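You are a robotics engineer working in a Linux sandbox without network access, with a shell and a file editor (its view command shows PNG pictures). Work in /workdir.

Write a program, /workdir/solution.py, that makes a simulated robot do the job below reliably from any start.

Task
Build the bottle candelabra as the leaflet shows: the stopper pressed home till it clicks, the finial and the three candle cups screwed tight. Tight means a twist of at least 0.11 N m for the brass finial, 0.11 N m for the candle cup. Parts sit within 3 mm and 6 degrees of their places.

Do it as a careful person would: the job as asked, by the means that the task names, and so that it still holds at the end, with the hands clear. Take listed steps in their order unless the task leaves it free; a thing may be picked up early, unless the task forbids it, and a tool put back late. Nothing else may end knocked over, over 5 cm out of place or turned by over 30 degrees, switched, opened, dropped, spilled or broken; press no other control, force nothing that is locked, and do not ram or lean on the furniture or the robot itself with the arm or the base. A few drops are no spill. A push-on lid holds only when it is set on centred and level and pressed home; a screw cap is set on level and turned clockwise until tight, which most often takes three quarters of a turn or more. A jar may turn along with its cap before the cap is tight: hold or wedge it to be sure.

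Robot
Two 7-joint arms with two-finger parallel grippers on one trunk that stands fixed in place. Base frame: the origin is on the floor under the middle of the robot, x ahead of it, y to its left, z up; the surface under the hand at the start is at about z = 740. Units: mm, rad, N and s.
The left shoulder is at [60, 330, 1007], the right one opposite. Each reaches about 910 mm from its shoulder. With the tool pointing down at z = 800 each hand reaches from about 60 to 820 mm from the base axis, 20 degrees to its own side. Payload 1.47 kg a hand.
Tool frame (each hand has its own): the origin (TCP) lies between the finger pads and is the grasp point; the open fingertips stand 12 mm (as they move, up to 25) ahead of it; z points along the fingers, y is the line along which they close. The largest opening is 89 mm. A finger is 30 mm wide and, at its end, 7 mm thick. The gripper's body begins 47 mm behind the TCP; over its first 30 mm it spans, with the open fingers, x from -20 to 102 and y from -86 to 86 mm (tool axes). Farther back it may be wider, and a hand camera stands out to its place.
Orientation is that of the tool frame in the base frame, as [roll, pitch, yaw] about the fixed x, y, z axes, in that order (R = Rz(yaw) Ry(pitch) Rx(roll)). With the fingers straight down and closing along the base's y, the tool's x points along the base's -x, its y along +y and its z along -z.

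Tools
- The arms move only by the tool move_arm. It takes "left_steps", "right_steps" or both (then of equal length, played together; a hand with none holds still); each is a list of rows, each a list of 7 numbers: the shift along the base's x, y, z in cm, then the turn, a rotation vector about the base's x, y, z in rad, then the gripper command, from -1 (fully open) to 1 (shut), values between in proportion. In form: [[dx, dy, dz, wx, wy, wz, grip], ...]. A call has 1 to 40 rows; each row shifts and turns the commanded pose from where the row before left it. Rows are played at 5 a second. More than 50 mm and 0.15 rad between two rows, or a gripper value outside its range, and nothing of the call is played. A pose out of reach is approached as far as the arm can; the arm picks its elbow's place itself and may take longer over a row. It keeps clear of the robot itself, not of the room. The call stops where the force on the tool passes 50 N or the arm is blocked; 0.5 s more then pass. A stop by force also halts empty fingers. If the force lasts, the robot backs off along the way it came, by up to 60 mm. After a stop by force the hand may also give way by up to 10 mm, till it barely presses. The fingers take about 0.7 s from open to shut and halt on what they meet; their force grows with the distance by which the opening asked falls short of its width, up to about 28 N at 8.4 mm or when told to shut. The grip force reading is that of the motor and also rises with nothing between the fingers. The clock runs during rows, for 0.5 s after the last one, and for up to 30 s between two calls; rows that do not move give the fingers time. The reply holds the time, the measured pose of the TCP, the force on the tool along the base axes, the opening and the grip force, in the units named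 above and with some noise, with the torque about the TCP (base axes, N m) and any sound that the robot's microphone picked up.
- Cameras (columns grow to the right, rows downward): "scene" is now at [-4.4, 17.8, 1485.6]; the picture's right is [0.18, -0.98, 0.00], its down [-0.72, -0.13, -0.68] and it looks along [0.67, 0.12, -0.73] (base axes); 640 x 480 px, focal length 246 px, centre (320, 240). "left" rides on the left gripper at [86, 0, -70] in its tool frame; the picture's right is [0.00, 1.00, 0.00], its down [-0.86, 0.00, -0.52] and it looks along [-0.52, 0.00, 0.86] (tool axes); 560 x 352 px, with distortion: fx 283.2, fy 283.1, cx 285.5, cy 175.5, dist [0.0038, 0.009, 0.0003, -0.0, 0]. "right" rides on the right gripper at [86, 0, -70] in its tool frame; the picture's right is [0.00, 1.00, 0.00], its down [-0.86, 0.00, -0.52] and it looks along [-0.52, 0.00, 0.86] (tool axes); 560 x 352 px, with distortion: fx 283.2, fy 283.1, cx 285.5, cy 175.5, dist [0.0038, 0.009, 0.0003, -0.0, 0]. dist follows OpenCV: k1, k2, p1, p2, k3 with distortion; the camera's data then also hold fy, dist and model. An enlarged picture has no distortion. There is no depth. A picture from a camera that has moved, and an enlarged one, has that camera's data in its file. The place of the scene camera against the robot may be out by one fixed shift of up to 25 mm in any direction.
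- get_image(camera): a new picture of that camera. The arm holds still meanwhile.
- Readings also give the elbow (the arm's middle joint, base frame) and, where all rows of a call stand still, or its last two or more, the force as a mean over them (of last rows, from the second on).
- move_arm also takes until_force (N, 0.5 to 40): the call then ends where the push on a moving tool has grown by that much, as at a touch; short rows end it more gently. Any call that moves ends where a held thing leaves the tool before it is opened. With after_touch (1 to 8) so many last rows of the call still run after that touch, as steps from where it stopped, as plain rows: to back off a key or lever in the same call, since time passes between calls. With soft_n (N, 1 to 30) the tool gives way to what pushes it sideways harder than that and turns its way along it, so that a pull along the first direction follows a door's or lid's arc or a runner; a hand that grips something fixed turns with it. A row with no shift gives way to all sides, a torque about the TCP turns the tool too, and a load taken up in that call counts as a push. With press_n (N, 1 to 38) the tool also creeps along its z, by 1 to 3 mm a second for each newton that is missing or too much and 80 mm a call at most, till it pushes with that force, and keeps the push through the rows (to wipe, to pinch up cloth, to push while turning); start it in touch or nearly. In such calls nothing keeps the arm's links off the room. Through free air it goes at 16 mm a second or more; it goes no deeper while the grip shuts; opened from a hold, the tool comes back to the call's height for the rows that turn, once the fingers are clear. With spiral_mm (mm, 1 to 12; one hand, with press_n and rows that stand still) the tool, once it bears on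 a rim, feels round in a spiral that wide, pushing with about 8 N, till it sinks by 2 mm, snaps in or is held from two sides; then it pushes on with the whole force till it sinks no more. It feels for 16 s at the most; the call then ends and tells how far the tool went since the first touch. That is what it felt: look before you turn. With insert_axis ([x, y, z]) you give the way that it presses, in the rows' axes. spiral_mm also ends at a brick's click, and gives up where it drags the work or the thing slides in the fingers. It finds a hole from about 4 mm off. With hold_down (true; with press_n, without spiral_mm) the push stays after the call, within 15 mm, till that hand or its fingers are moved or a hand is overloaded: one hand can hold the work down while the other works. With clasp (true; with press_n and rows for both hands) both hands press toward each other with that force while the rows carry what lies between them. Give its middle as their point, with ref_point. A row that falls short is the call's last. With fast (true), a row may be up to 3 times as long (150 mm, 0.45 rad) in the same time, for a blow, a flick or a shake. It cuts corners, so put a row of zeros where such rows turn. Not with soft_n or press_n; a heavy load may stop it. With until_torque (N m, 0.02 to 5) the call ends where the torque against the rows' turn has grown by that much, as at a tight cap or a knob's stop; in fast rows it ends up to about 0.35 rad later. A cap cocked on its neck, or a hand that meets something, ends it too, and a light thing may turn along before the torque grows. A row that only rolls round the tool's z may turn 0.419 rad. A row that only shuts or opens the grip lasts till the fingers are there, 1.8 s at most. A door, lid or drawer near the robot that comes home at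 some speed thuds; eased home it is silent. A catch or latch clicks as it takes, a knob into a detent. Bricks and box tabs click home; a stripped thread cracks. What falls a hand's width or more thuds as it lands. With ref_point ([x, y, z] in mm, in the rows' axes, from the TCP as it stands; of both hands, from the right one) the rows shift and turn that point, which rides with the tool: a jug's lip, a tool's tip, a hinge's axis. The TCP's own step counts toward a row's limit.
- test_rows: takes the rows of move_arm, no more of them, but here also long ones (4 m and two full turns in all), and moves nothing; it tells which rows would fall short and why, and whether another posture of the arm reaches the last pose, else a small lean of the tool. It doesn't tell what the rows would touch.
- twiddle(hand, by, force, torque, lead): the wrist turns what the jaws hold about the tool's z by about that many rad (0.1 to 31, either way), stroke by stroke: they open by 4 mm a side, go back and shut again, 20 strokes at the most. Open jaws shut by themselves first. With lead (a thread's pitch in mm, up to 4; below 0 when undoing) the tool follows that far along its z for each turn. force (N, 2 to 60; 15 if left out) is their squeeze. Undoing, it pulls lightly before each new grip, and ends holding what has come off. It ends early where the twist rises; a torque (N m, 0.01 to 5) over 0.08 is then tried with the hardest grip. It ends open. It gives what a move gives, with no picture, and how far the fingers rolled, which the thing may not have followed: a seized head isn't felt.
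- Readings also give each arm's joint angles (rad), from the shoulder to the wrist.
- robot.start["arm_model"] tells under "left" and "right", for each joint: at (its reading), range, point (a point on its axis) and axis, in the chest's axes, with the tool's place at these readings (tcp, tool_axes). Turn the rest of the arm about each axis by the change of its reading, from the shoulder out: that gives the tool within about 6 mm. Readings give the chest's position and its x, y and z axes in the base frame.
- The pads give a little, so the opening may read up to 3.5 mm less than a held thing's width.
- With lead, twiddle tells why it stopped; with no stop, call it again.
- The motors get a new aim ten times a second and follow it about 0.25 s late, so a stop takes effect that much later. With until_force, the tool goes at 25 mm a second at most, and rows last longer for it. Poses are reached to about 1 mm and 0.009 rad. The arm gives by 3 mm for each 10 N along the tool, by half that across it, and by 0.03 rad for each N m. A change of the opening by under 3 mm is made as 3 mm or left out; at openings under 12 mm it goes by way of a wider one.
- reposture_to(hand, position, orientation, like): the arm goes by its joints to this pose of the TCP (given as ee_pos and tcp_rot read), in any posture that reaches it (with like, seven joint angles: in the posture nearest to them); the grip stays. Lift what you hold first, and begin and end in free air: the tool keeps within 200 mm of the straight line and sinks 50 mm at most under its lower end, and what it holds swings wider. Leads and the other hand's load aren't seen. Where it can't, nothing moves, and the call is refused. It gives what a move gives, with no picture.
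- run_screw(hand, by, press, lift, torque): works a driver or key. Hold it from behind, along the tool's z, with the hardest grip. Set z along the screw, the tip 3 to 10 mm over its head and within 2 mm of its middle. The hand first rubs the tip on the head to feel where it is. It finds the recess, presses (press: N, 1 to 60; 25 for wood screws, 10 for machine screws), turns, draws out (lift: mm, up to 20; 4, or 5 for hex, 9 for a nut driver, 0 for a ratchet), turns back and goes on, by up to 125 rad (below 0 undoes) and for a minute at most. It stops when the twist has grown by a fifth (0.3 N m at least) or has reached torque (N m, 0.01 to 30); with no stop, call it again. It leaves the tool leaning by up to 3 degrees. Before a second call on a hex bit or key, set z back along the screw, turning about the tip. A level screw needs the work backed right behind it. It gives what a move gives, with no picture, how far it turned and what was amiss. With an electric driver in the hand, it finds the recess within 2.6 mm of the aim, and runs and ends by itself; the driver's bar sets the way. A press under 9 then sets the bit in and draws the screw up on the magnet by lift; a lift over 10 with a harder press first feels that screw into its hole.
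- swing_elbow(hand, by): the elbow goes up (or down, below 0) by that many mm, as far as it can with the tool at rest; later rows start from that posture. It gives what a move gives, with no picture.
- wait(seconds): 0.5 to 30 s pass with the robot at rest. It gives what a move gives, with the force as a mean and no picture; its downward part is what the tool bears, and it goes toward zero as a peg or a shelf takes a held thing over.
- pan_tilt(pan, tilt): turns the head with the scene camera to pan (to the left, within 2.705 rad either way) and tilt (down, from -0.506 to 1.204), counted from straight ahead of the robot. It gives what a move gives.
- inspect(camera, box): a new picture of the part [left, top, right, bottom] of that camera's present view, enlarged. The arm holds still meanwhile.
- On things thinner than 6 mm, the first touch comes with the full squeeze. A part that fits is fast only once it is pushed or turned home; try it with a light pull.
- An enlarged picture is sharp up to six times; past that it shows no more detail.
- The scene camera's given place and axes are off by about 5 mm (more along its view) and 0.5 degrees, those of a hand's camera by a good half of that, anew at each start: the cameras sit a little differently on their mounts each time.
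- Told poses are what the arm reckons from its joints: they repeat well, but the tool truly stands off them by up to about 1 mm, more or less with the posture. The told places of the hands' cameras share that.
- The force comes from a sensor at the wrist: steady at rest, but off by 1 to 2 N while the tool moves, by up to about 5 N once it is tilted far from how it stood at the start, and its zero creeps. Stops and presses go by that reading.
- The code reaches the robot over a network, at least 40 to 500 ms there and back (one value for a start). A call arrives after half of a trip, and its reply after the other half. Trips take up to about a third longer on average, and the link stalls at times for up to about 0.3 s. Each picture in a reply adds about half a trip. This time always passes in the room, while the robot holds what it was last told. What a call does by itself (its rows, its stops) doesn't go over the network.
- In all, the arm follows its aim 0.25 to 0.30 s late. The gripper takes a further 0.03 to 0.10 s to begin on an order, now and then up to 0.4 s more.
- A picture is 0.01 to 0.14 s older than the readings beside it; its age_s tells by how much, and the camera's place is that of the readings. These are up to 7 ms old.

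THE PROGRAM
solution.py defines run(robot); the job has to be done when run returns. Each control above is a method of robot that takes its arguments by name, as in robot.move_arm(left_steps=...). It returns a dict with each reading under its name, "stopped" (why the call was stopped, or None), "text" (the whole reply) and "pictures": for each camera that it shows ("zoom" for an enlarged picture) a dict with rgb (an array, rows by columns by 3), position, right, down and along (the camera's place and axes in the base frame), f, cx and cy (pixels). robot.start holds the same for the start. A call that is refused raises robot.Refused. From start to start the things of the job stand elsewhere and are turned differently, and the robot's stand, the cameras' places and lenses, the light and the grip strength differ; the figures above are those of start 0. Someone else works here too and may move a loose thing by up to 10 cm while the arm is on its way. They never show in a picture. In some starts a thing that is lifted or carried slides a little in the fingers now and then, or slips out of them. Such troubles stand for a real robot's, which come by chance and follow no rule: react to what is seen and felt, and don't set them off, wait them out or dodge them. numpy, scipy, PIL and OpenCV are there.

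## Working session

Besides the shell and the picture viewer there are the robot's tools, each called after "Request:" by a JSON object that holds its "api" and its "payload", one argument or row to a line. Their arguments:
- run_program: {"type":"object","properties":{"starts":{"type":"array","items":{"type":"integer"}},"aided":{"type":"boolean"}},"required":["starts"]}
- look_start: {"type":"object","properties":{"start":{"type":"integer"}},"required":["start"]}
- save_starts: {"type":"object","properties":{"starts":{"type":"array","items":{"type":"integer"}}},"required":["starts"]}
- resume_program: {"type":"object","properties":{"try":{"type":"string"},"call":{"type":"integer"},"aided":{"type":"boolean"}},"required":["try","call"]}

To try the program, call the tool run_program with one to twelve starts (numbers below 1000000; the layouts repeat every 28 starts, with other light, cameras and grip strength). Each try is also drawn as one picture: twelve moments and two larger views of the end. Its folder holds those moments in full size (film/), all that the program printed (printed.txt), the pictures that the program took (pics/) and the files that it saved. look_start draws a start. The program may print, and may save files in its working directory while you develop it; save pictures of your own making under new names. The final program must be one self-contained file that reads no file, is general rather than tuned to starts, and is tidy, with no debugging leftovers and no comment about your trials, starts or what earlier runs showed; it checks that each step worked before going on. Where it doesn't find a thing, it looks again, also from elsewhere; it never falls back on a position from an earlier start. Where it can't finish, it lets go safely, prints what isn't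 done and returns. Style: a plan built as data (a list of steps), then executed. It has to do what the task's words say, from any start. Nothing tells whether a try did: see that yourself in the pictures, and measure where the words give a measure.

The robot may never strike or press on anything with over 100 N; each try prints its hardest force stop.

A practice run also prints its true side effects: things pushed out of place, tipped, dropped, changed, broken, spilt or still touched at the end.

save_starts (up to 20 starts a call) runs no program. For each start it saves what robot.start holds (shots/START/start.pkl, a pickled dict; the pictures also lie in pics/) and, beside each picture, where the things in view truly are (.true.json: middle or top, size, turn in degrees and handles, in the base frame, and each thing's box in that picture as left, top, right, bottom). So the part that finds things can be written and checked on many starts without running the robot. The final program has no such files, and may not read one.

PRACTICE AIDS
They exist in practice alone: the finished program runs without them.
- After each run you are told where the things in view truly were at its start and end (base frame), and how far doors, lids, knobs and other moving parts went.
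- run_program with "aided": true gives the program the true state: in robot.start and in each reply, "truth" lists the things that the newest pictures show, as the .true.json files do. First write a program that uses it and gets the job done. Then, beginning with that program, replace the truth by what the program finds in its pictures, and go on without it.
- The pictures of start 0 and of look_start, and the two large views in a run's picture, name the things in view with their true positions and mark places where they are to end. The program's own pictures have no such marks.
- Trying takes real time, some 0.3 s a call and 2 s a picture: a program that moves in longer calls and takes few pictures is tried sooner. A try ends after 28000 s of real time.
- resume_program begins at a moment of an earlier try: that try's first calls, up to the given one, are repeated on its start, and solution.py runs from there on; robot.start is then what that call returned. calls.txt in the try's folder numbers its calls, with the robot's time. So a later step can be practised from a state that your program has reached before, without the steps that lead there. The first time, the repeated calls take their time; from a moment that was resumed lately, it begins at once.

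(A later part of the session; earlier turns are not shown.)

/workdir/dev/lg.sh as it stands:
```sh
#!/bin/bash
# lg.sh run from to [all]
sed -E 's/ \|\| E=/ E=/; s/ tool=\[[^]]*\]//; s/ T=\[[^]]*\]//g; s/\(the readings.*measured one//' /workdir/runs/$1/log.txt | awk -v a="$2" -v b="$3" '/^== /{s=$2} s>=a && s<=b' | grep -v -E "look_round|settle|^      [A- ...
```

Request:
{"api": "run_program", "payload": {
  "starts": [17,18,19,20],
  "aided": true
}}

```text
start 17: the program ran to its end; ended at 2026 s after 905 calls; force stops 0; side effects: none; picture: runs/033_start17/film.png
truly, at the start (base frame, mm): small banded bottle middle [710.0, 210.0, 824.0], turned 0.0 degrees; three-armed bracket middle [663.0, 315.0, 775.0], turned -90.0 degrees; drip pan middle [575.0, -65.0, 754.0], turned 0.0 degrees; short red candle middle [725.0, -80.0, 784.0], turned 0.0 degrees; drip pan middle [575.0, -143.0, 754.0], turned 0.0 degrees; short red candle middle [725.0, -145.0, 784.0], turned 0.0 degrees; drip pan middle [575.0, -221.0, 754.0], turned 0.0 degrees; short red candle middle [725.0, -210.0, 784.0], turned 0.0 degrees; brass stopper middle [575.0, 205.0, 779.0], turned 0.0 degrees; brass finial middle [570.0, 135.0, 765.0], turned 0.0 degrees; candle cup middle [647.0, -75.0, 765.0], turned 0.0 degrees; candle cup middle [647.0, -145.0, 765.0], turned 0.0 degrees; candle cup middle [647.0, -215.0, 765.0], turned 0.0 degrees; tea towel middle [677.0, -489.0, 761.0], its own corners [[565.0, -495.0, 741.0], [656.0, -537.0, 741.0], [805.0, -512.0, 741.0], [662.0, -516.0, 799.0]], 20% lying open
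truly, at the end (base frame, mm): small banded bottle middle [686.0, 70.0, 834.0], turned -11.0 degrees; three-armed bracket middle [704.0, 71.0, 939.0], turned -89.0 degrees; drip pan middle [651.0, 8.0, 955.0], turned -41.0 degrees; short red candle middle [651.0, 8.0, 1003.0], turned -34.0 degrees; drip pan middle [757.0, 72.0, 955.0], turned -19.0 degrees; short red candle middle [758.0, 72.0, 1003.0], turned -35.0 degrees; drip pan middle [649.0, 132.0, 955.0], turned 27.0 degrees; short red candle middle [649.0, 132.0, 1003.0], turned 28.0 degrees; brass stopper middle [686.0, 70.0, 915.0], turned 12.0 degrees; brass finial middle [686.0, 70.0, 953.0], turned 17.0 degrees; candle cup middle [758.0, 72.0, 972.0], turned -57.0 degrees; candle cup middle [649.0, 132.0, 972.0], turned -39.0 degrees; candle cup middle [651.0, 7.0, 972.0], turned -67.0 degrees; folded yellow t-shirt middle [668.0, 608.0, 771.0], turned -89.0 degrees; folded yellow t-shirt middle [679.0, 601.0, 750.0], turned -91.0 degrees; iron foot middle [685.0, 70.0, 766.0], turned -90.0 degrees
Trying to start the finial on its thread: the part slipped out of the fingers.
Trying to set pan 1 on its stud: the part slipped out of the fingers.
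Trying to set pan 3 on its stud: the pan is no longer between the fingers.
Trying to set pan 3 on its stud: the pan is no longer between the fingers.
Trying to set pan 3 on its stud: the part slipped out of the fingers.
Trying to set pan 3 on its stud: the pan is not where it was seen.
Trying to start cup 1 on its thread: the part slipped out of the fingers.
Trying to start cup 2 on its thread: the part slipped out of the fingers.
Trying to start cup 3 on its thread: the part slipped out of the fingers.
Trying to stand candle 1 in its cup: the part slipped out of the fingers.
Trying to stand candle 3 in its cup: the part slipped out of the fingers.
The candelabra is built.

start 18: the program ran to its end; ended at 1813 s after 883 calls; force stops 0; side effects: none; picture: runs/033_start18/film.png
truly, at the start (base frame, mm): small banded bottle middle [710.0, 210.0, 824.0], turned 0.0 degrees; three-armed bracket middle [663.0, 315.0, 775.0], turned -90.0 degrees; drip pan middle [575.0, -65.0, 754.0], turned 0.0 degrees; short red candle middle [725.0, -80.0, 784.0], turned 0.0 degrees; drip pan middle [575.0, -143.0, 754.0], turned 0.0 degrees; short red candle middle [725.0, -145.0, 784.0], turned 0.0 degrees; drip pan middle [575.0, -221.0, 754.0], turned 0.0 degrees; short red candle middle [725.0, -210.0, 784.0], turned 0.0 degrees; brass stopper middle [575.0, 205.0, 779.0], turned 0.0 degrees; brass finial middle [570.0, 135.0, 765.0], turned 0.0 degrees; candle cup middle [647.0, -75.0, 765.0], turned 0.0 degrees; candle cup middle [647.0, -145.0, 765.0], turned 0.0 degrees; candle cup middle [647.0, -215.0, 765.0], turned 0.0 degrees; work board middle [650.0, 70.0, 756.0], turned -90.0 degrees; iron foot middle [685.0, 70.0, 766.0], turned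 -90.0 degrees
truly, at the end (base frame, mm): small banded bottle middle [686.0, 69.0, 834.0], turned -12.0 degrees; three-armed bracket middle [703.0, 70.0, 939.0], turned -90.0 degrees; drip pan middle [648.0, 132.0, 955.0], turned 144.0 degrees; short red candle middle [757.0, 70.0, 1003.0], turned -33.0 degrees; drip pan middle [757.0, 71.0, 955.0], turned -20.0 degrees; short red candle middle [648.0, 131.0, 1003.0], turned 43.0 degrees; drip pan middle [649.0, 7.0, 955.0], turned 57.0 degrees; short red candle middle [650.0, 7.0, 1003.0], turned -9.0 degrees; brass stopper middle [686.0, 69.0, 915.0], turned 11.0 degrees; brass finial middle [686.0, 69.0, 953.0], turned -84.0 degrees; candle cup middle [649.0, 7.0, 972.0], turned -52.0 degrees; candle cup middle [757.0, 70.0, 972.0], turned -57.0 degrees; candle cup middle [648.0, 132.0, 972.0], turned -140.0 degrees; folded yellow t-shirt middle [668.0, 608.0, 771.0], turned -89.0 degrees; folded yellow t-shirt middle [679.0, 601.0, 750.0], turned -91.0 degrees; iron foot middle [685.0, 70.0, 766.0], turned -90.0 degrees
Trying to start the finial on its thread: the part slipped out of the fingers.
Trying to set pan 1 on its stud: the part slipped out of the fingers.
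Trying to set pan 3 on its stud: the part slipped out of the fingers.
Trying to start cup 1 on its thread: the part slipped out of the fingers.
Trying to start cup 2 on its thread: the part slipped out of the fingers.
Trying to start cup 3 on its thread: the part slipped out of the fingers.
Trying to stand candle 1 in its cup: the part slipped out of the fingers.
Trying to stand candle 3 in its cup: the part slipped out of the fingers.
The candelabra is built.

start 19: the program ran to its end; ended at 2706 s after 1123 calls; force stops 0; side effects: candle cup2 was dropped, not set down; candle cup0 was dropped, not set down; candle finial was dropped, not set down; picture: runs/033_start19/film.png
truly, at the start (base frame, mm): small banded bottle middle [710.0, 210.0, 824.0], turned 0.0 degrees; three-armed bracket middle [663.0, 315.0, 775.0], turned -90.0 degrees; drip pan middle [575.0, -65.0, 754.0], turned 0.0 degrees; short red candle middle [725.0, -80.0, 784.0], turned 0.0 degrees; drip pan middle [575.0, -143.0, 754.0], turned 0.0 degrees; short red candle middle [725.0, -145.0, 784.0], turned 0.0 degrees; drip pan middle [575.0, -221.0, 754.0], turned 0.0 degrees; short red candle middle [725.0, -210.0, 784.0], turned 0.0 degrees; brass stopper middle [575.0, 205.0, 779.0], turned 0.0 degrees; brass finial middle [570.0, 135.0, 765.0], turned 0.0 degrees; candle cup middle [647.0, -75.0, 765.0], turned 0.0 degrees; candle cup middle [647.0, -145.0, 765.0], turned 0.0 degrees; candle cup middle [647.0, -215.0, 765.0], turned 0.0 degrees; work board middle [650.0, 70.0, 756.0], turned -90.0 degrees; iron foot middle [685.0, 70.0, 766.0], turned -90.0 degrees
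truly, at the end (base frame, mm): small banded bottle middle [686.0, 69.0, 834.0], turned -12.0 degrees; three-armed bracket middle [704.0, 69.0, 939.0], turned -90.0 degrees; drip pan middle [649.0, 8.0, 955.0], turned -17.0 degrees; short red candle middle [650.0, 7.0, 1003.0], turned -163.0 degrees; drip pan middle [758.0, 70.0, 955.0], turned -20.0 degrees; short red candle middle [758.0, 69.0, 1003.0], turned -34.0 degrees; drip pan middle [651.0, 133.0, 955.0], turned 27.0 degrees; short red candle middle [650.0, 132.0, 1003.0], turned 27.0 degrees; brass stopper middle [686.0, 69.0, 915.0], turned 2.0 degrees; brass finial middle [686.0, 69.0, 953.0], turned 141.0 degrees; candle cup middle [650.0, 7.0, 972.0], turned 65.0 degrees; candle cup middle [758.0, 69.0, 972.0], turned -57.0 degrees; candle cup middle [651.0, 132.0, 972.0], turned -26.0 degrees; folded yellow t-shirt middle [668.0, 608.0, 771.0], turned -89.0 degrees; folded yellow t-shirt middle [679.0, 601.0, 750.0], turned -91.0 degrees; iron foot middle [685.0, 70.0, 766.0], turned -90.0 degrees
Trying to start the finial on its thread: the part slipped out of the fingers.
Trying to set pan 1 on its stud: the part slipped out of the fingers.
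Trying to set pan 3 on its stud: the part slipped out of the fingers.
Trying to set pan 3 on its stud: the pan is not where it was seen.
Trying to set pan 3 on its stud: the part slipped out of the fingers.
Trying to start cup 1 on its thread: the part slipped out of the fingers.
Trying to start cup 2 on its thread: the part slipped out of the fingers.
Trying to start cup 3 on its thread: no cup is to be seen.
Trying to start cup 3 on its thread: no cup is to be seen.
Trying to start cup 3 on its thread: the part slipped out of the fingers.
Trying to stand candle 1 in its cup: the part slipped out of the fingers.
Trying to stand candle 3 in its cup: the part slipped out of the fingers.
Trying to stand candle 3 in its cup: the right hand did not get there: stopped in row 1 (right hand): the held thing left the tool; the commanded pose is now the measured one.
The candelabra is built.

start 20: the program ran to its end; ended at 2319 s after 1023 calls; force stops 0; side effects: none; picture: runs/033_start20/film.png
truly, at the start (base frame, mm): small banded bottle middle [710.0, 210.0, 824.0], turned 0.0 degrees; three-armed bracket middle [663.0, 315.0, 775.0], turned -90.0 degrees; drip pan middle [575.0, -65.0, 754.0], turned 0.0 degrees; short red candle middle [725.0, -80.0, 784.0], turned 0.0 degrees; drip pan middle [575.0, -143.0, 754.0], turned 0.0 degrees; short red candle middle [725.0, -145.0, 784.0], turned 0.0 degrees; drip pan middle [575.0, -221.0, 754.0], turned 0.0 degrees; short red candle middle [725.0, -210.0, 784.0], turned 0.0 degrees; brass stopper middle [575.0, 205.0, 779.0], turned 0.0 degrees; brass finial middle [570.0, 135.0, 765.0], turned 0.0 degrees; candle cup middle [647.0, -75.0, 765.0], turned 0.0 degrees; candle cup middle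 [647.0, -145.0, 765.0], turned 0.0 degrees; candle cup middle [647.0, -215.0, 765.0], turned 0.0 degrees; work board middle [650.0, 70.0, 756.0], turned -90.0 degrees; iron foot middle [685.0, 70.0, 766.0], turned -90.0 degrees
truly, at the end (base frame, mm): small banded bottle middle [685.0, 69.0, 834.0], turned -12.0 degrees; three-armed bracket middle [703.0, 68.0, 939.0], turned -91.0 degrees; drip pan middle [796.0, -30.0, 745.0], turned 136.0 degrees; short red candle middle [782.0, -10.0, 760.0], turned -110.0 degrees; drip pan middle [757.0, 69.0, 955.0], turned -21.0 degrees; short red candle middle [757.0, 68.0, 1003.0], turned -35.0 degrees; drip pan middle [649.0, 131.0, 955.0], turned 26.0 degrees; short red candle middle [650.0, 132.0, 1003.0], turned 28.0 degrees; brass stopper middle [685.0, 69.0, 915.0], turned 11.0 degrees; brass finial middle [686.0, 69.0, 953.0], turned -130.0 degrees; candle cup middle [650.0, 131.0, 972.0], turned -172.0 degrees; candle cup middle [757.0, 68.0, 972.0], turned -58.0 degrees; candle cup middle [648.0, 7.0, 972.0], turned -131.0 degrees; tea towel middle [677.0, -489.0, 761.0], its own corners [[565.0, -495.0, 741.0], [656.0, -537.0, 741.0], [805.0, -512.0, 741.0], [662.0, -516.0, 799.0]], 20% lying open; folded yellow t-shirt middle [668.0, 608.0, 771.0], turned -89.0 degrees; folded yellow t-shirt middle [679.0, 601.0, 750.0], turned -91.0 degrees
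Trying to start the finial on its thread: the part slipped out of the fingers.
Trying to set pan 1 on its stud: the pan is not where it was seen.
Trying to set pan 1 on its stud: the part slipped out of the fingers.
Trying to set pan 1 on its stud: something is in the way to the pan.
Trying to set pan 1 on its stud: something is in the way to the pan.
Trying to set pan 3 on its stud: something is in the way to the pan.
Trying to set pan 3 on its stud: something is in the way to the pan.
Trying to set pan 3 on its stud: something is in the way to the pan.
Trying to set pan 3 on its stud: something is in the way to the pan.
Trying to set pan 3 on its stud: something is in the way to the pan.
step failed 11
Trying to start cup 1 on its thread: the part slipped out of the fingers.
Trying to start cup 2 on its thread: the part slipped out of the fingers.
Trying to start cup 3 on its thread: the part slipped out of the fingers.
Trying to stand candle 1 in its cup: the part slipped out of the fingers.
Trying to stand candle 3 in its cup: the candle cannot be got at.
Trying to stand candle 3 in its cup: the candle cannot be got at.
Trying to stand candle 3 in its cup: the candle cannot be got at.
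Trying to stand candle 3 in its cup: the candle cannot be got at.
Trying to stand candle 3 in its cup: the candle cannot be got at.
step failed 21
The candelabra is built.
```

```bash
cd /workdir; W=200 dev/lg.sh 033_start20 9 9 | head -90
```

```text
== 9 set pan 1 on its stud (call 205, t 465)
#206 [471] _play l13 p=[680.0 470.3 960.5] e=[0.0 0.3 0.5] az=13.3/13 t=24.8 F=[0.3 0.3 -0.4] w=88.9  
#208 [476] _play r14 p=[573.0 -68.5 828.3] e=[-0.2 -0.4 -0.1] az=37.5/37 t=42.2 F=[-2.1 0.1 -0.4] w=71.6  
#209 [477] swing_elbow right p=[573.1 -68.7 828.4]
   L32 pick_up PAN m=0.08 FAIL p=[576.3 -68.0 748.7] d=[-0.2 -2.3 0.1] lean=0.1 yaw=0.0 | true [601 -80] z[749 760] yaw 1.0 tilt 0
   MISHAP the pan is not where it was seen
#211 [481] _play r12 p=[680.0 -399.8 960.6] e=[0.0 0.2 0.6] az=-6.2/-6 t=24.8 F=[-0.8 -0.4 0.2] w=71.6  
#213 [486] _play r15 p=[655.9 13.0 1090.7] e=[0.3 0.0 0.9] az=62.5/63 t=42.2 F=[-2.5 0.3 -0.7] w=88.6  
   L33 look_over BRACKET m=0.85 p=[685.3 69.7 920.0] d=[1.0 1.7 -0.8] lean=0.1 yaw=-0.2 | true [685 69] z[920 958] yaw -90.0 tilt 0
#215 [492] _play r14 p=[680.3 -400.4 960.0] e=[0.3 -0.4 0.0] az=-5.7/-6 t=25.2 F=[-0.8 -0.1 0.4] w=88.6  
#217 [493] _play l1 p=[679.9 469.9 960.0] e=[-0.1 -0.2 -0.6] az=12.8/13 t=24.8 F=[0.1 0.3 -0.2] w=88.9  
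#222 [499] _play r1 p=[680.7 -399.9 959.7] e=[0.4 0.5 -0.4] az=-6.2/-6 t=25.2 F=[-1.0 -0.2 0.7] w=88.6  
#227 [525] _play r11 p=[565.3 -132.1 834.6] e=[-0.1 -0.8 -0.7] az=54.9/55 t=42.2 F=[-2.4 0.4 -0.4] w=88.6  
#228 [526] swing_elbow right p=[565.5 -132.2 834.7]
   L34 look_over PAN m=0.89 p=[600.7 -79.7 749.3] d=[-0.5 1.0 -1.3] lean=0.6 yaw=0.0 | true [601 -80] z[749 760] yaw 1.0 tilt 0
#230 [530] _play r6 p=[529.6 -263.0 833.2] e=[0.0 0.2 0.0] az=41.6/42 t=41.8 F=[-2.2 0.4 -0.6] w=88.6  
#231 [531] swing_elbow right p=[529.5 -263.2 833.1]
   L35 look_over PAN m=0.90 p=[575.3 -221.0 749.1] d=[-0.4 0.9 0.7] lean=0.5 yaw=0.0 | true [575 -221] z[749 760] yaw 0.0 tilt 0
   SURVEY (S12) cpu 23
      CUP m=1.00 p=[647.6 -75.4 748.7] lean=1 yaw=-0 | true [647 -75] z[749 782] yaw 0.0 tilt 0
#233 [538] _play r18 p=[597.0 -81.8 828.3] e=[-0.3 0.3 -0.2] az=35.0/35 t=42.0 F=[-2.1 0.1 -0.3] w=71.6  
   L36 pick_up PAN m=1.00 p=[600.7 -79.5 749.0] d=[0.1 0.2 0.2] lean=0.4 yaw=0.0 | true [601 -80] z[749 760] yaw 1.0 tilt 0
#235 [539] _play r1 p=[597.1 -81.9 828.3] e=[-0.2 -0.0 -0.5] az=35.0/35 t=42.0 F=[-2.1 0.5 -0.3] w=71.6  
#236 [542] _play r10 p=[597.7 -81.7 779.3] e=[0.4 0.2 0.5] az=35.0/35 t=42.0 F=[-1.7 0.4 -0.2] w=71.6  
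   L37 pick_up PAN m=1.00 p=[600.8 -79.7 748.8] d=[0.1 -0.2 -0.3] lean=0.6 yaw=0.0 | true [601 -80] z[749 760] yaw 1.0 tilt 0
#238 [544] _play r1 p=[597.7 -81.8 779.2] e=[0.4 0.1 0.4] az=35.0/35 t=42.0 F=[-1.6 0.6 -0.1] w=47.5  
#239 [545] _play r3 p=[597.4 -82.2 828.7] e=[0.1 -0.3 -0.1] az=34.9/35 t=41.9 F=[-1.9 0.5 -0.6] w=47.5   | true [600 -80] z[798 810] yaw 1.0 tilt 0
   DROP in row 13 of 21 at [691.2 15.4 1015.0]
#240 [549] _play r16 p=[720.7 45.5 1014.9] e=[0.2 -0.3 -0.1] az=30.0/30 t=41.2 F=[-2.1 0.5 -0.4] w=55.4  heard: thud  | true [796 -30] z[740 751] yaw 136.0 tilt 0
#241 [550] _play r2 p=[720.6 45.4 1015.2] e=[0.1 -0.4 0.2] az=30.0/30 t=41.3 F=[-1.9 0.3 -0.6] w=0.0   | true [796 -30] z[740 751] yaw 136.0 tilt 0
   MISHAP the part slipped out of the fingers
#242 [551] _play r1 p=[720.6 45.4 1015.2] e=[0.1 -0.4 0.2] az=30.0/30 t=41.3 F=[-1.7 0.0 -0.5] w=24.1  
#243 [555] _play r15 p=[680.1 -400.2 960.7] e=[0.1 -0.2 0.7] az=-5.7/-6 t=25.0 F=[-1.0 0.0 0.5] w=24.1  
#245 [561] _play r17 p=[623.2 66.8 1090.4] e=[-0.1 -0.1 0.6] az=2.3/3 t=42.0 F=[-1.3 0.2 -0.1] w=88.9  
   L38 look_over BRACKET m=0.78 p=[685.5 69.1 920.0] d=[0.3 -0.6 -0.8] lean=0.1 yaw=-0.2 | true [685 69] z[920 958] yaw -90.0 tilt 0
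#247 [565] _play r5 p=[695.5 68.7 1033.9] e=[-0.0 -0.4 0.4] az=-0.6/-0 t=42.2 F=[-1.3 0.1 0.4] w=88.9  
   L39 look_over PAN m=0.08 FAIL p=[758.3 69.1 948.8] d=[0.8 0.2 0.0] lean=0.0 yaw=-0.2 | true [796 -30] z[740 751] yaw 136.0 tilt 0
#249 [569] _play r6 p=[703.3 38.2 1033.8] e=[-0.4 0.1 0.3] az=29.4/30 t=41.9 F=[-1.8 0.4 -0.2] w=88.9  
   L40 look_over PAN m=0.06 FAIL p=[758.3 69.3 948.7] d=[0.8 0.5 -0.1] lean=0.0 yaw=-0.2 | true [796 -30] z[740 751] yaw 136.0 tilt 0
#251 [575] _play r14 p=[679.2 -400.5 960.3] e=[-0.8 -0.5 0.3] az=-6.4/-6 t=24.9 F=[-0.8 -0.4 0.3] w=88.9  
#253 [578] _play l1 p=[679.5 470.1 960.1] e=[-0.3 0.4 0.2] az=13.0/13 t=25.1 F=[0.1 -0.1 -0.4] w=88.9  
#258 [582] _play r1 p=[680.1 -400.3 959.8] e=[0.0 0.0 -0.3] az=-6.3/-6 t=24.9 F=[-0.9 -0.1 0.3] w=88.9  
#263 [607] _play r10 p=[517.4 -203.7 829.7] e=[0.4 -1.5 -1.4] az=-18.1/-18 t=41.9 F=[-0.6 -0.1 0.2] w=88.9  
   L41 look_over PAN m=0.92 p=[575.3 -221.0 749.1] d=[-0.6 0.6 2.7] lean=0.5 yaw=0.1 | true [575 -221] z[749 760] yaw 0.0 tilt 0
#265 [614] _play r17 p=[729.7 -26.1 975.7] e=[0.6 -1.4 -1.1] az=-8.0/-8 t=42.0 F=[-1.1 -0.2 -0.1] w=88.9  
   L42 look_over PAN m=0.97 p=[796.7 -30.2 739.8] d=[6.2 3.1 -8.7] lean=3.7 yaw=-0.3 | true [796 -30] z[740 751] yaw 136.0 tilt 0
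   SURVEY (S16) cpu 21
#267 [620] _play r18 p=[795.2 -35.6 820.1] e=[0.6 -1.7 -1.0] az=61.9/62 t=41.7 F=[-2.4 0.4 -0.3] w=58.7  
#268 [621] swing_elbow right p=[795.4 -35.9 819.9]
   L43 pick_up PAN m=0.97 p=[796.2 -30.2 740.5] d=[-0.5 -0.0 -0.8] lean=3.1 yaw=-0.1 | true [796 -30] z[740 751] yaw 136.0 tilt 0
#270 [623] _play r1 p=[793.3 -33.3 819.8] e=[-0.8 0.6 -0.4] az=61.9/62 t=42.0 F=[-2.2 0.3 -0.5] w=58.7  
#271 [625] _play r1 p=[794.9 -34.0 820.9] e=[0.8 -0.1 0.7] az=62.4/62 t=42.0 F=[-2.5 0.6 -0.3] w=58.7  
#272 [626] _play r1 p=[793.7 -34.3 820.0] e=[-0.4 -0.4 -0.2] az=62.4/62 t=42.1 F=[-2.6 1.0 -0.3] w=58.7  
#273 [626] _play r1 p=[794.4 -33.4 820.6] e=[0.3 0.5 0.4] az=61.9/62 t=42.3 F=[-2.6 0.6 -0.6] w=58.7  
#274 [629] _play r11 p=[795.0 -34.1 774.6] e=[0.9 -0.2 4.4] az=62.3/62 t=41.8 F=[-3.0 0.1 4.3] w=59.0  
   MISHAP something is in the way to the pan
#275 [630] _play r3 p=[793.4 -34.6 819.6] e=[-1.6 -0.5 -5.0] az=62.3/62 t=41.7 F=[-1.9 0.2 -0.9] w=58.7  
#276 [635] _play r21 p=[680.3 -399.9 960.0] e=[0.3 0.1 0.0] az=-6.2/-6 t=25.0 F=[-0.8 -0.3 0.3] w=58.7  
#278 [640] _play r16 p=[632.9 35.2 1089.8] e=[-0.4 -0.5 -0.0] az=32.8/33 t=42.0 F=[-1.7 0.3 -0.5] w=88.9  
   L44 look_over BRACKET m=0.82 p=[685.0 69.6 919.8] d=[-0.5 0.5 -1.0] lean=0.1 yaw=-0.1 | true [685 69] z[920 958] yaw -90.0 tilt 0
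#280 [645] _play r5 p=[702.7 38.5 1033.5] e=[-0.5 -0.1 -0.0] az=30.1/30 t=41.9 F=[-1.9 0.3 -0.3] w=88.9  
   L45 look_over PAN m=0.07 FAIL p=[757.4 69.6 948.6] d=[0.4 0.2 -0.2] lean=0.0 yaw=-0.1 | true [796 -30] z[740 751] yaw 136.0 tilt 0
#282 [649] _play r6 p=[725.5 16.1 1033.7] e=[-0.3 0.3 0.2] az=60.1/60 t=41.9 F=[-2.3 0.6 -0.1] w=88.9  
#283 [650] swing_elbow right p=[725.7 15.9 1034.0]
   L46 look_over PAN m=0.07 FAIL p=[757.1 69.4 948.7] d=[0.1 -0.0 -0.1] lean=0.0 yaw=-0.1 | true [796 -30] z[740 751] yaw 136.0 tilt 0
#285 [655] _play r13 p=[679.3 -400.3 959.4] e=[-0.7 -0.3 -0.6] az=-6.3/-6 t=25.1 F=[-1.0 -0.3 0.6] w=88.9  
#287 [657] _play l1 p=[679.7 469.8 960.0] e=[-0.6 -0.6 0.1] az=12.9/13 t=25.2 F=[0.1 -0.1 -0.5] w=88.9  
#292 [662] _play r1 p=[680.1 -400.1 960.5] e=[-0.3 -0.2 0.0] az=-5.8/-6 t=25.1 F=[-1.0 -0.4 0.7] w=88.9  
#297 [686] _play r9 p=[515.3 -233.8 833.9] e=[0.2 0.4 0.7] az=11.8/12 t=42.2 F=[-1.9 0.0 0.1] w=88.9  
#298 [687] swing_elbow right p=[515.5 -233.8 833.9]
   L47 look_over PAN m=0.90 p=[575.2 -221.0 748.9] d=[-0.5 0.4 0.4] lean=0.5 yaw=0.1 | true [575 -221] z[749 760] yaw 0.0 tilt 0
#300 [693] _play r15 p=[733.1 -57.9 965.6] e=[0.5 0.9 0.1] az=22.2/22 t=41.7 F=[-1.8 -0.1 -0.2] w=88.9  
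   L48 look_over PAN m=0.95 p=[797.0 -29.8 740.1] d=[6.9 5.8 -8.6] lean=4.0 yaw=-0.1 | true [796 -30] z[740 751] yaw 136.0 tilt 0
   SURVEY (S20) cpu 22
      CUP m=1.00 p=[647.4 -75.3 748.7] lean=1 yaw=-0 | true [647 -75] z[749 782] yaw 0.0 tilt 0
#302 [698] _play r12 p=[794.8 -33.3 821.4] e=[-0.1 0.2 0.2] az=62.5/62 t=42.1 F=[-2.8 0.2 -0.1] w=58.7  
   L49 pick_up PAN m=0.96 p=[796.2 -29.7 740.5] d=[-0.8 0.1 -0.9] lean=3.3 yaw=0.1 | true [796 -30] z[740 751] yaw 136.0 tilt 0
#304 [699] _play r1 p=[794.4 -32.2 820.5] e=[0.3 1.2 0.2] az=62.5/62 t=42.0 F=[-2.3 0.3 -0.2] w=58.7  
#305 [700] _play r1 p=[793.6 -33.8 820.3] e=[-0.5 -0.4 0.0] az=61.9/62 t=42.1 F=[-2.5 0.3 -0.5] w=58.7  
#306 [700] _play r1 p=[793.9 -33.9 820.4] e=[-0.2 -0.5 0.1] az=62.5/62 t=41.7 F=[-2.4 0.0 -0.3] w=58.7  
#307 [701] _play r1 p=[794.5 -32.8 820.4] e=[0.4 0.6 0.1] az=62.0/62 t=42.0 F=[-2.6 -0.2 -0.5] w=58.7  
#308 [704] _play r11 p=[795.0 -34.4 774.5] e=[0.9 -1.0 4.2] az=62.5/62 t=41.9 F=[-2.8 0.2 0.2] w=58.7 row 11 (right hand): the force on the tool changed by as much as was asked; the 
#309 [705] _play r2 p=[794.3 -33.7 774.5] e=[0.2 -0.3 4.2] az=62.1/62 t=42.1 F=[-4.2 -1.5 4.5] w=59.0  
   MISHAP something is in the way to the pan
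#310 [707] _play r3 p=[793.0 -32.9 820.2] e=[-1.1 0.5 -0.1] az=62.0/62 t=42.0 F=[-2.2 -0.1 -0.3] w=58.7  
#311 [712] _play r21 p=[679.2 -399.4 960.1] e=[-0.8 0.6 0.1] az=-6.1/-6 t=25.1 F=[-1.1 -0.5 0.4] w=58.7  
#312 [712] swing_elbow right p=[679.3 -399.2 960.1]
#314 [718] _play r15 p=[655.9 14.5 1088.6] e=[-0.5 -0.0 -1.2] az=62.6/63 t=41.8 F=[-2.5 0.0 -0.5] w=88.9  
   L50 look_over BRACKET m=0.84 p=[685.0 69.6 920.1] d=[0.1 -0.0 -0.7] lean=0.1 yaw=-0.1 | true [685 69] z[920 958] yaw -90.0 tilt 0
#316 [723] _play r5 p=[725.8 16.2 1032.2] e=[-0.1 0.4 -1.3] az=59.6/60 t=41.7 F=[-2.3 0.3 -0.7] w=88.9  
```

```bash
cd /workdir && W=200 dev/lg.sh 033_start20 19 21 | grep -v -E "^#.*(travel|back_out|descend)" | head -70; cat dev/vis.py | head -40
```

```text
== 19 stand candle 1 in its cup (call 806, t 1743)
#807 [1750] _play r14 p=[722.2 -85.4 861.9] e=[-0.5 -0.8 0.1] az=60.3/61 t=42.1 F=[-2.0 -0.3 -1.2] w=42.8  
   L131 pick_up CANDLE m=0.97 p=[725.4 -79.7 749.1] d=[0.1 0.3 0.7] lean=0.4 yaw=0.0 | true [725 -80] z[749 819] yaw 0.0 tilt 0
#809 [1752] _play r1 p=[722.3 -85.3 862.1] e=[-0.3 -0.8 -0.4] az=60.3/61 t=42.1 F=[-1.7 -0.3 -1.3] w=42.8  
#810 [1752] _play r1 p=[723.5 -83.9 863.5] e=[0.9 0.6 1.0] az=60.8/61 t=42.1 F=[-1.5 0.0 -1.4] w=42.8  
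#811 [1753] _play r1 p=[722.6 -84.7 861.8] e=[0.0 -0.2 -0.7] az=60.6/61 t=41.9 F=[-1.4 -0.1 -1.5] w=42.8  
#812 [1756] _play r10 p=[723.0 -84.4 813.2] e=[0.4 0.1 0.7] az=60.5/61 t=42.0 F=[-1.8 -0.6 -1.5] w=42.8  
   L132 pick_up CANDLE m=0.95 p=[725.8 -79.3 748.7] d=[0.4 0.3 -0.4] lean=0.4 yaw=0.0 | true [725 -80] z[749 819] yaw 0.0 tilt 0
#814 [1757] _play r1 p=[722.6 -84.5 812.1] e=[0.0 -0.0 -0.4] az=60.6/61 t=42.0 F=[-1.7 -0.5 -1.5] w=18.7  
#815 [1759] _play r3 p=[722.3 -84.2 862.6] e=[-0.3 0.3 0.1] az=60.6/61 t=41.9 F=[-1.4 -0.4 -1.8] w=18.7   | true [725 -80] z[799 869] yaw 1.0 tilt 0
   DROP in row 11 of 17 at [724.6 37.6 1070.1]
#816 [1762] _play r14 p=[724.4 51.2 1070.8] e=[-0.4 0.7 0.7] az=29.7/30 t=41.6 F=[-1.0 -0.4 -1.3] w=26.3  heard: thud  | true [782 -10] z[747 773] yaw -110.0 tilt 87
#817 [1763] _play r2 p=[724.7 50.8 1069.9] e=[-0.1 0.3 -0.2] az=29.7/30 t=41.6 F=[-1.3 -0.6 -1.0] w=0.0   | true [782 -10] z[747 773] yaw -110.0 tilt 87
   MISHAP the part slipped out of the fingers
#818 [1764] _play r1 p=[724.7 50.8 1069.9] e=[-0.1 0.3 -0.2] az=29.7/30 t=41.6 F=[-1.1 -0.5 -1.2] w=24.1  
#819 [1769] _play r18 p=[680.0 -399.6 960.0] e=[0.0 0.4 0.0] az=-6.0/-6 t=24.9 F=[-0.2 -0.8 -0.7] w=24.1  
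#820 [1770] swing_elbow right p=[679.2 -399.8 959.5]
#822 [1775] _play r15 p=[657.2 14.1 1089.9] e=[0.1 -0.2 0.1] az=62.8/63 t=42.0 F=[-1.6 -0.4 -1.3] w=88.9  
   L133 look_over BRACKET m=0.81 p=[685.4 69.2 920.4] d=[-0.3 -0.1 -0.4] lean=0.1 yaw=-0.7 | true [685 68] z[920 958] yaw -91.0 tilt 0
#824 [1780] _play r4 p=[725.8 14.4 1105.1] e=[-0.3 -0.4 -0.2] az=59.9/60 t=42.1 F=[-1.6 -0.5 -1.4] w=88.9  
   L134 look_over CANDLE m=0.32 FAIL p=[755.0 65.3 966.9] d=[-2.4 -3.0 -1.9] lean=0.4 yaw=-0.7 | true [782 -10] z[747 773] yaw -110.0 tilt 87
#826 [1785] _play r11 p=[695.4 68.3 1105.1] e=[0.0 -0.3 -0.2] az=-0.1/-0 t=42.2 F=[-0.6 -1.2 -0.7] w=88.9  
   L135 look_over CANDLE m=0.36 FAIL p=[753.8 68.6 966.1] d=[-3.6 0.2 -2.7] lean=0.6 yaw=-0.7 | true [782 -10] z[747 773] yaw -110.0 tilt 87
#828 [1790] _play r15 p=[680.0 -400.0 959.5] e=[0.0 0.0 -0.5] az=-5.9/-6 t=24.9 F=[-0.2 -0.8 -0.3] w=88.9  
#830 [1792] _play l1 p=[680.2 470.0 960.0] e=[-0.1 0.3 -0.5] az=13.2/13 t=25.1 F=[0.2 0.1 -0.6] w=88.6  
#835 [1797] _play r1 p=[680.2 -399.9 960.3] e=[-0.1 -0.5 -0.2] az=-6.1/-6 t=24.9 F=[-0.2 -1.0 -0.7] w=88.9  
#840 [1818] _play r12 p=[752.7 -81.2 833.3] e=[0.6 -0.7 -0.1] az=52.4/52 t=42.1 F=[-1.4 -0.4 -1.2] w=88.9  
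#841 [1820] swing_elbow right p=[753.0 -81.2 832.5]
   L136 look_over PAN m=0.76 p=[795.9 -30.2 740.2] d=[5.9 1.3 -8.3] lean=0.7 yaw=0.5 | true [796 -30] z[740 751] yaw 136.0 tilt 0
#843 [1834] _play r11 p=[679.2 -400.5 960.1] e=[-0.8 -0.5 0.1] az=-6.1/-6 t=25.1 F=[-0.3 -0.8 -0.2] w=88.9  
#845 [1841] _play l23 p=[710.8 -8.3 991.2] e=[-0.4 0.8 0.3] az=5.4/5 t=42.2 F=[-0.2 -0.1 -1.4] w=88.6  
   L137 look_over CANDLE m=0.69 p=[807.2 -31.8 767.7] d=[66.8 -49.1 4.7] lean=96.9 yaw=142.4 | true [782 -10] z[747 773] yaw -110.0 tilt 87
   SURVEY (S60) cpu 27
      PAN m=0.76 p=[795.9 -30.2 740.2] lean=1 yaw=1 | true [796 -30] z[740 751] yaw 136.0 tilt 0
      CANDLE m=0.69 p=[807.2 -31.8 765.8] lean=97 yaw=142 | true [782 -10] z[747 773] yaw -110.0 tilt 87
#847 [1848] _play l23 p=[679.7 471.0 960.5] e=[-0.3 1.0 0.5] az=13.1/13 t=25.2 F=[-0.1 0.0 -1.1] w=88.6  
#849 [1852] _play r14 p=[723.2 -150.3 862.0] e=[-0.2 -0.8 0.3] az=65.7/66 t=42.3 F=[-1.9 -0.2 -1.2] w=43.2  
#850 [1854] swing_elbow right p=[723.3 -150.2 862.2]
   L138 pick_up CANDLE m=0.96 p=[725.6 -144.3 748.9] d=[0.1 0.6 0.6] lean=0.5 yaw=0.0 | true [725 -145] z[749 819] yaw 0.0 tilt 0
#852 [1855] _play r1 p=[722.8 -149.2 861.8] e=[-0.4 0.2 -0.5] az=65.7/66 t=42.1 F=[-1.7 -0.7 -1.2] w=43.2  
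#853 [1856] _play r1 p=[723.3 -149.5 862.6] e=[0.1 -0.1 0.3] az=65.7/66 t=41.7 F=[-1.5 -0.5 -1.4] w=43.2  
#854 [1858] _play r11 p=[723.2 -149.7 811.9] e=[-0.0 -0.3 -0.4] az=65.2/66 t=41.8 F=[-1.8 -0.4 -1.1] w=43.2  
   L139 pick_up CANDLE m=0.95 p=[725.4 -144.5 748.6] d=[-0.2 -0.2 -0.3] lean=0.5 yaw=-0.0 | true [725 -145] z[749 819] yaw 0.0 tilt 0
#856 [1860] _play r1 p=[723.4 -149.7 812.2] e=[0.2 -0.3 -0.1] az=65.2/66 t=42.3 F=[-1.8 0.1 -1.1] w=18.7  
#857 [1861] _play r3 p=[722.5 -149.0 861.1] e=[-0.7 0.4 -1.2] az=65.3/66 t=42.2 F=[-2.2 -0.4 -1.7] w=18.7   | true [724 -144] z[798 869] yaw 0.0 tilt 1
#858 [1864] _play r14 p=[725.4 50.2 1064.1] e=[0.2 0.4 -0.1] az=29.6/30 t=42.1 F=[-1.3 -0.1 -1.2] w=18.7   | true [730 53] z[1001 1071] yaw -36.0 tilt 0
   L140 line_up CANDLE m=0.91 p=[730.0 53.1 1000.5] d=[0.0 0.1 -0.0] lean=0.4 yaw=-35.6 | true [730 53] z[1001 1071] yaw -36.0 tilt 0
   L141 line_up CUP m=0.98 p=[757.5 68.2 955.1] d=[0.2 -0.1 -0.1] lean=0.3 yaw=-0.7 | true [757 68] z[955 988] yaw -58.0 tilt 0
#861 [1867] _play r2 p=[753.2 64.9 1063.8] e=[0.2 -0.6 -0.3] az=29.6/30 t=42.1 F=[-1.8 -0.4 -1.2] w=18.7   | true [758 67] z[1001 1071] yaw -36.0 tilt 0
#862 [1867] _play r1 p=[752.8 65.4 1055.5] e=[-0.2 -0.1 -0.1] az=29.6/30 t=42.1 F=[-1.5 -0.5 -1.3] w=18.7   | true [757 68] z[993 1063] yaw -36.0 tilt 0
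#863 [1871] _play r16 p=[753.1 65.2 1031.8] e=[0.1 -0.3 -0.5] az=29.6/30 t=41.6 F=[-1.5 -0.5 -1.5] w=18.7   | true [757 68] z[969 1039] yaw -36.0 tilt 1
#864 [1872] _play r1 p=[753.2 65.2 1032.7] e=[0.2 -0.3 0.4] az=29.6/30 t=41.6 F=[-1.4 -0.2 -1.2] w=42.5  
   L142 set_on CANDLE m=0.91 p=[757.3 67.8 967.7] d=[-0.1 -0.1 -0.5] lean=0.2 yaw=-35.6 | true [757 68] z[968 1038] yaw -35.0 tilt 0
== 20 stand candle 2 in its cup (call 865, t 1872)
#866 [1879] _play r21 p=[720.2 -210.2 861.3] e=[-0.0 0.2 -0.5] az=9.9/10 t=41.7 F=[-1.1 -0.2 -1.1] w=42.5  
   L143 pick_up CANDLE m=0.95 p=[725.9 -210.1 748.7] d=[0.6 -0.5 0.2] lean=0.4 yaw=0.0 | true [725 -210] z[749 819] yaw 0.0 tilt 0
#868 [1880] _play r1 p=[720.6 -211.0 861.5] e=[0.2 0.1 -0.5] az=9.9/10 t=41.7 F=[-1.1 -0.7 -1.1] w=42.5  
#869 [1882] _play r10 p=[720.4 -211.1 812.8] e=[0.0 -0.0 0.8] az=10.3/10 t=42.3 F=[-0.8 -0.5 -1.1] w=42.5  
   L144 pick_up CANDLE m=0.95 p=[725.8 -209.8 748.7] d=[-0.0 0.2 0.0] lean=0.5 yaw=0.0 | true [725 -210] z[749 819] yaw 0.0 tilt 0
#871 [1884] _play r1 p=[720.1 -211.2 812.4] e=[-0.3 -0.1 0.4] az=10.3/10 t=42.2 F=[-1.0 -0.4 -0.6] w=18.4  
#872 [1885] _play r3 p=[720.2 -211.2 862.0] e=[-0.2 -0.1 -0.0] az=10.3/10 t=42.2 F=[-0.7 -0.9 -1.4] w=18.4   | true [725 -211] z[799 869] yaw 0.0 tilt 0
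#873 [1889] _play r15 p=[620.9 108.7 1064.6] e=[-0.1 0.1 0.2] az=38.4/38 t=42.0 F=[-1.7 -0.4 -1.3] w=18.4   | true [625 112] z[1001 1071] yaw 28.0 tilt 1
   L145 line_up CANDLE m=0.91 p=[624.8 112.2 1000.3] d=[-0.1 -0.6 -0.6] lean=0.3 yaw=28.0 | true [625 112] z[1001 1071] yaw 28.0 tilt 1
   L146 line_up CUP m=0.92 p=[649.7 131.8 955.1] d=[-0.4 -0.2 -0.1] lean=0.3 yaw=-0.7 | true [650 131] z[955 988] yaw -172.0 tilt 0
#876 [1891] _play r2 p=[645.4 128.6 1065.0] e=[-0.1 0.1 0.1] az=38.3/38 t=42.5 F=[-1.3 -0.4 -1.5] w=18.4   | true [650 132] z[1001 1072] yaw 28.0 tilt 0
#877 [1892] _play r1 p=[645.6 128.6 1056.7] e=[0.1 0.1 0.3] az=38.2/38 t=42.5 F=[-1.7 -0.4 -1.1] w=18.4   | true [650 132] z[993 1063] yaw 28.0 tilt 0
#878 [1896] _play r16 p=[645.9 128.7 1033.1] e=[0.4 0.2 0.0] az=38.4/38 t=41.9 F=[-1.3 -0.3 -1.2] w=18.4   | true [650 132] z[969 1040] yaw 28.0 tilt 0
#879 [1897] _play r1 p=[645.9 128.7 1033.2] e=[0.4 0.2 0.1] az=38.4/38 t=41.9 F=[-1.3 -0.4 -1.1] w=42.5  
   L147 set_on CANDLE m=0.93 p=[649.8 132.0 967.4] d=[-0.2 -0.0 -1.4] lean=0.1 yaw=28.0 | true [650 132] z[968 1038] yaw 28.0 tilt 0
== 21 stand candle 3 in its cup (call 880, t 1897)
import sys,pickle,glob,os,numpy as np,cv2
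from PIL import Image,ImageDraw
np.set_printoptions(precision=2,suppress=True,linewidth=200)
def build(parts=None):
    fs=sorted(glob.glob('/workdir/src/*.py'))
    return ''.join(open(f).read() for f in fs if parts is None or int(os.path.basename(f)[:2])<parts)
exec(compile(build(),'src','exec'),globals())
def load(path):
    d=pickle.load(open(path+'.pkl','rb')); d['rgb']=np.array(Image.open(path+'.png').convert('RGB')); return d
def draw(view,bodies,fixed=(),S=1,crop=None,reach=2):
    I=Image.fromarray(view.rgb.astype(np.uint8)).resize((int(view.rgb.shape[1]*S),int(view.rgb.shape[0]*S)),Image.BICUBIC); D=ImageDraw.Draw(I); allp=[]
    for b in bodies:
        own,n=view.lines(b,[o for o in (*bodies,*fixed) if o is not b])
        if not len(own): continue
        px=view.project(b.p+own@b.R.T); off,cl=view.edge_offsets(px,n,reach); allp.append(px)
        for p,o,c in zip((px+.5)*S-.5,off,cl):
            D.rectangle([p[0]-.3,p[1]-.3,p[0]+.3,p[1]+.3],fill=(0,255,255) if abs(o)<1 and c>.4 else (255,0,255))
    if crop and allp:
        a=np.concatenate(allp)*S; c=(a.min(0)+a.max(0))/2; I=I.crop((int(c[0]-crop[0]/2),int(c[1]-crop[1]/2),int(c[0]+crop[0]/2),int(c[1]+crop[1]/2)))
    return I
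def sheet(ims,cols,out):
    w=max(i.width for i in ims); h=max(i.height for i in ims)
    M=Image.new('RGB',(w*cols,h*((len(ims)+cols-1)//cols)))
    for k,i in enumerate(ims): M.paste(i,(w*(k%cols),h*(k//cols)))
    M.save(out)

from scipy.spatial.transform import Rotation as Rot
NAMES={'bottle':'BOTTLE','stopper':'STOPPER','bracket':'BRACKET','finial':'FINIAL','drip pan':'PAN','cup':'CUP','red candle':'CANDLE','foot':'FOOT'}
def true_bodies(d,name):
    out=[]
    for x in d.get('truth') or []:
        if name in x['name']:
            sh=globals()[NAMES[name]]; c=np.array(x['centre']); z=x['foot_top_z'][0]; R=np.eye(3)
            if name=='bracket': a=x['yaw']+90; c=c-18*heading(a); R=turn(UP,a); z+=1
            b=Body(sh,np.array([c[0],c[1],z]),R); b.tilt=x.get('tilt'); out.append(b)
    return out
def tcp(d,h):
    s=d['state']; return np.array(s[h+'_ee_pos']),Rot.from_euler('xyz',s[h+'_tcp_rot']).as_matrix(),s[h+'_width']
COL=dict(FOOT=IRON,BRACKET=IRON,STOPPER=BRASS,FINIAL=BRASS,CUP=BRASS,CANDLE=((-15,.5,.1),(14,1,1)),PAN=((-180,0,.3),(180,.7,1)),BOTTLE=((-180,.3,0),(180,1,1)))
NOMOUNT=(np.zeros(3),np.eye(3))
```

```bash
cd /workdir && grep -H -E "DROP|thud" runs/033_start*/log.txt | sed -E 's/ e=.*w=/ w=/; s/\|\| E.*//; s/runs.033_start//' | cut -c1-170
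```

```text
17/log.txt:   DROP in row 2 of 27 at [569.7 134.7 898.8]
17/log.txt:   DROP in row 11 of 21 at [663.2 3.6 1012.0]
17/log.txt:#216 [533] _play r14 p=[684.4 21.2 1014.6] w=56.1  heard: thud  | true [657 -16] z[748 776] yaw -14.0 tilt 22 
17/log.txt:   DROP in row 12 of 14 at [617.0 -11.1 1001.8]
17/log.txt:#387 [925] _play r14 p=[617.3 -11.0 1002.5] w=55.1  heard: thud  | true [650 132] z[949 960] yaw 26.0 tilt 0 
17/log.txt:   DROP in row 9 of 17 at [642.6 -49.9 1019.9]
17/log.txt:#505 [1196] _play r12 p=[693.3 -6.7 1019.9] w=33.7  heard: thud  | true [654 -44] z[749 782] yaw -3.0 tilt 0 
17/log.txt:   DROP in row 7 of 19 at [641.8 -67.0 996.4]
17/log.txt:#583 [1354] _play r10 p=[640.9 -48.1 1019.3] w=34.0  heard: thud  | true [758 71] z[955 988] yaw -58.0 tilt 0 
17/log.txt:   DROP in row 0 of 3 at [642.7 -215.9 808.1]
17/log.txt:   DROP in row 1 of 20 at [723.4 -71.0 929.3]
17/log.txt:   DROP in row 2 of 13 at [612.9 -73.0 955.0]
18/log.txt:   DROP in row 24 of 26 at [667.2 98.1 983.3]
18/log.txt:#111 [193] _play l26 p=[667.2 98.1 983.1] w=29.6  heard: thud  | true [625 194] z[748 772] yaw 160.0 tilt 90 
18/log.txt:   DROP in row 12 of 20 at [682.7 19.6 1015.0]
18/log.txt:#262 [606] _play r15 p=[717.3 46.4 1014.4] w=56.2  heard: thud  | true [889 -107] z[740 751] yaw 122.0 tilt 0 
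18/log.txt:   DROP in row 8 of 12 at [617.7 -9.3 1006.1]
18/log.txt:#364 [794] _play r11 p=[617.5 -9.0 1000.4] w=56.2  heard: thud  | true [647 132] z[949 960] yaw 145.0 tilt 0 
18/log.txt:   DROP in row 5 of 21 at [649.0 -72.1 985.9]
18/log.txt:   DROP in row 1 of 15 at [641.5 -167.6 892.1]
18/log.txt:   DROP in row 0 of 3 at [637.4 -152.3 808.3]
18/log.txt:   DROP in row 0 of 17 at [722.5 -77.3 895.9]
18/log.txt:   DROP in row 5 of 13 at [651.9 -77.9 1018.1]
18/log.txt:#840 [1736] _play r8 p=[629.5 -34.0 1070.1] w=26.5  heard: thud  | true [757 70] z[968 1038] yaw -33.0 tilt 0 
19/log.txt:   DROP in row 9 of 27 at [595.2 126.5 992.1]
19/log.txt:#99 [183] _play l12 p=[602.2 124.1 1000.8] w=29.6  heard: thud  | true [597 125] z[749 781] yaw -11.0 tilt 0 
19/log.txt:   DROP in row 15 of 20 at [719.1 45.9 1015.0]
19/log.txt:#235 [569] _play r18 p=[726.5 51.4 1010.7] w=56.8  heard: thud  | true [842 -35] z[740 751] yaw -178.0 tilt 180 
19/log.txt:   DROP in row 7 of 14 at [608.3 -29.6 1001.3]
19/log.txt:#376 [894] _play r10 p=[612.6 -23.8 1006.5] w=54.7  heard: thud  | true [651 132] z[949 960] yaw 26.0 tilt 0 
19/log.txt:   DROP in row 6 of 19 at [649.3 -73.2 985.8]
19/log.txt:#430 [1008] _play r9 p=[659.2 -60.9 1001.7] w=34.0  heard: thud  | true [677 -82] z[744 780] yaw 57.0 tilt 90 
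19/log.txt:   DROP in row 7 of 15 at [640.8 -49.5 1020.3]
19/log.txt:#548 [1300] _play r10 p=[640.4 22.9 1020.6] w=33.6  heard: thud  | true [758 70] z[955 988] yaw -57.0 tilt 0 
19/log.txt:   DROP in row 0 of 16 at [610.6 -97.8 870.2]
19/log.txt:   DROP in row 0 of 18 at [723.0 -78.5 895.9]
19/log.txt:   DROP in row 7 of 12 at [620.6 -31.0 1070.1]
19/log.txt:#1003 [2420] _play r10 p=[616.2 -10.3 1069.9] w=27.2  heard: thud  | true [650 132] z[968 1038] yaw 27.0 tilt 0 
20/log.txt:   DROP in row 5 of 29 at [581.7 129.0 955.4]
20/log.txt:#108 [177] _play l8 p=[587.5 127.0 978.2] w=29.5  heard: thud  | true [575 126] z[749 781] yaw -27.0 tilt 0 
20/log.txt:   DROP in row 13 of 21 at [691.2 15.4 1015.0]
20/log.txt:#240 [549] _play r16 p=[720.7 45.5 1014.9] w=55.4  heard: thud  | true [796 -30] z[740 751] yaw 136.0 tilt 0 
20/log.txt:   DROP in row 4 of 14 at [668.6 -50.3 971.0]
20/log.txt:#521 [1165] _play r7 p=[682.6 -32.8 984.0] w=33.8  heard: thud  | true [617 -93] z[744 780] yaw 17.0 tilt 90 
20/log.txt:   DROP in row 2 of 15 at [641.6 -135.5 917.1]
20/log.txt:   DROP in row 0 of 3 at [637.3 -152.0 807.8]
20/log.txt:   DROP in row 11 of 17 at [724.6 37.6 1070.1]
20/log.txt:#816 [1762] _play r14 p=[724.4 51.2 1070.8] w=26.3  heard: thud  | true [782 -10] z[747 773] yaw -110.0 tilt 87 
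```

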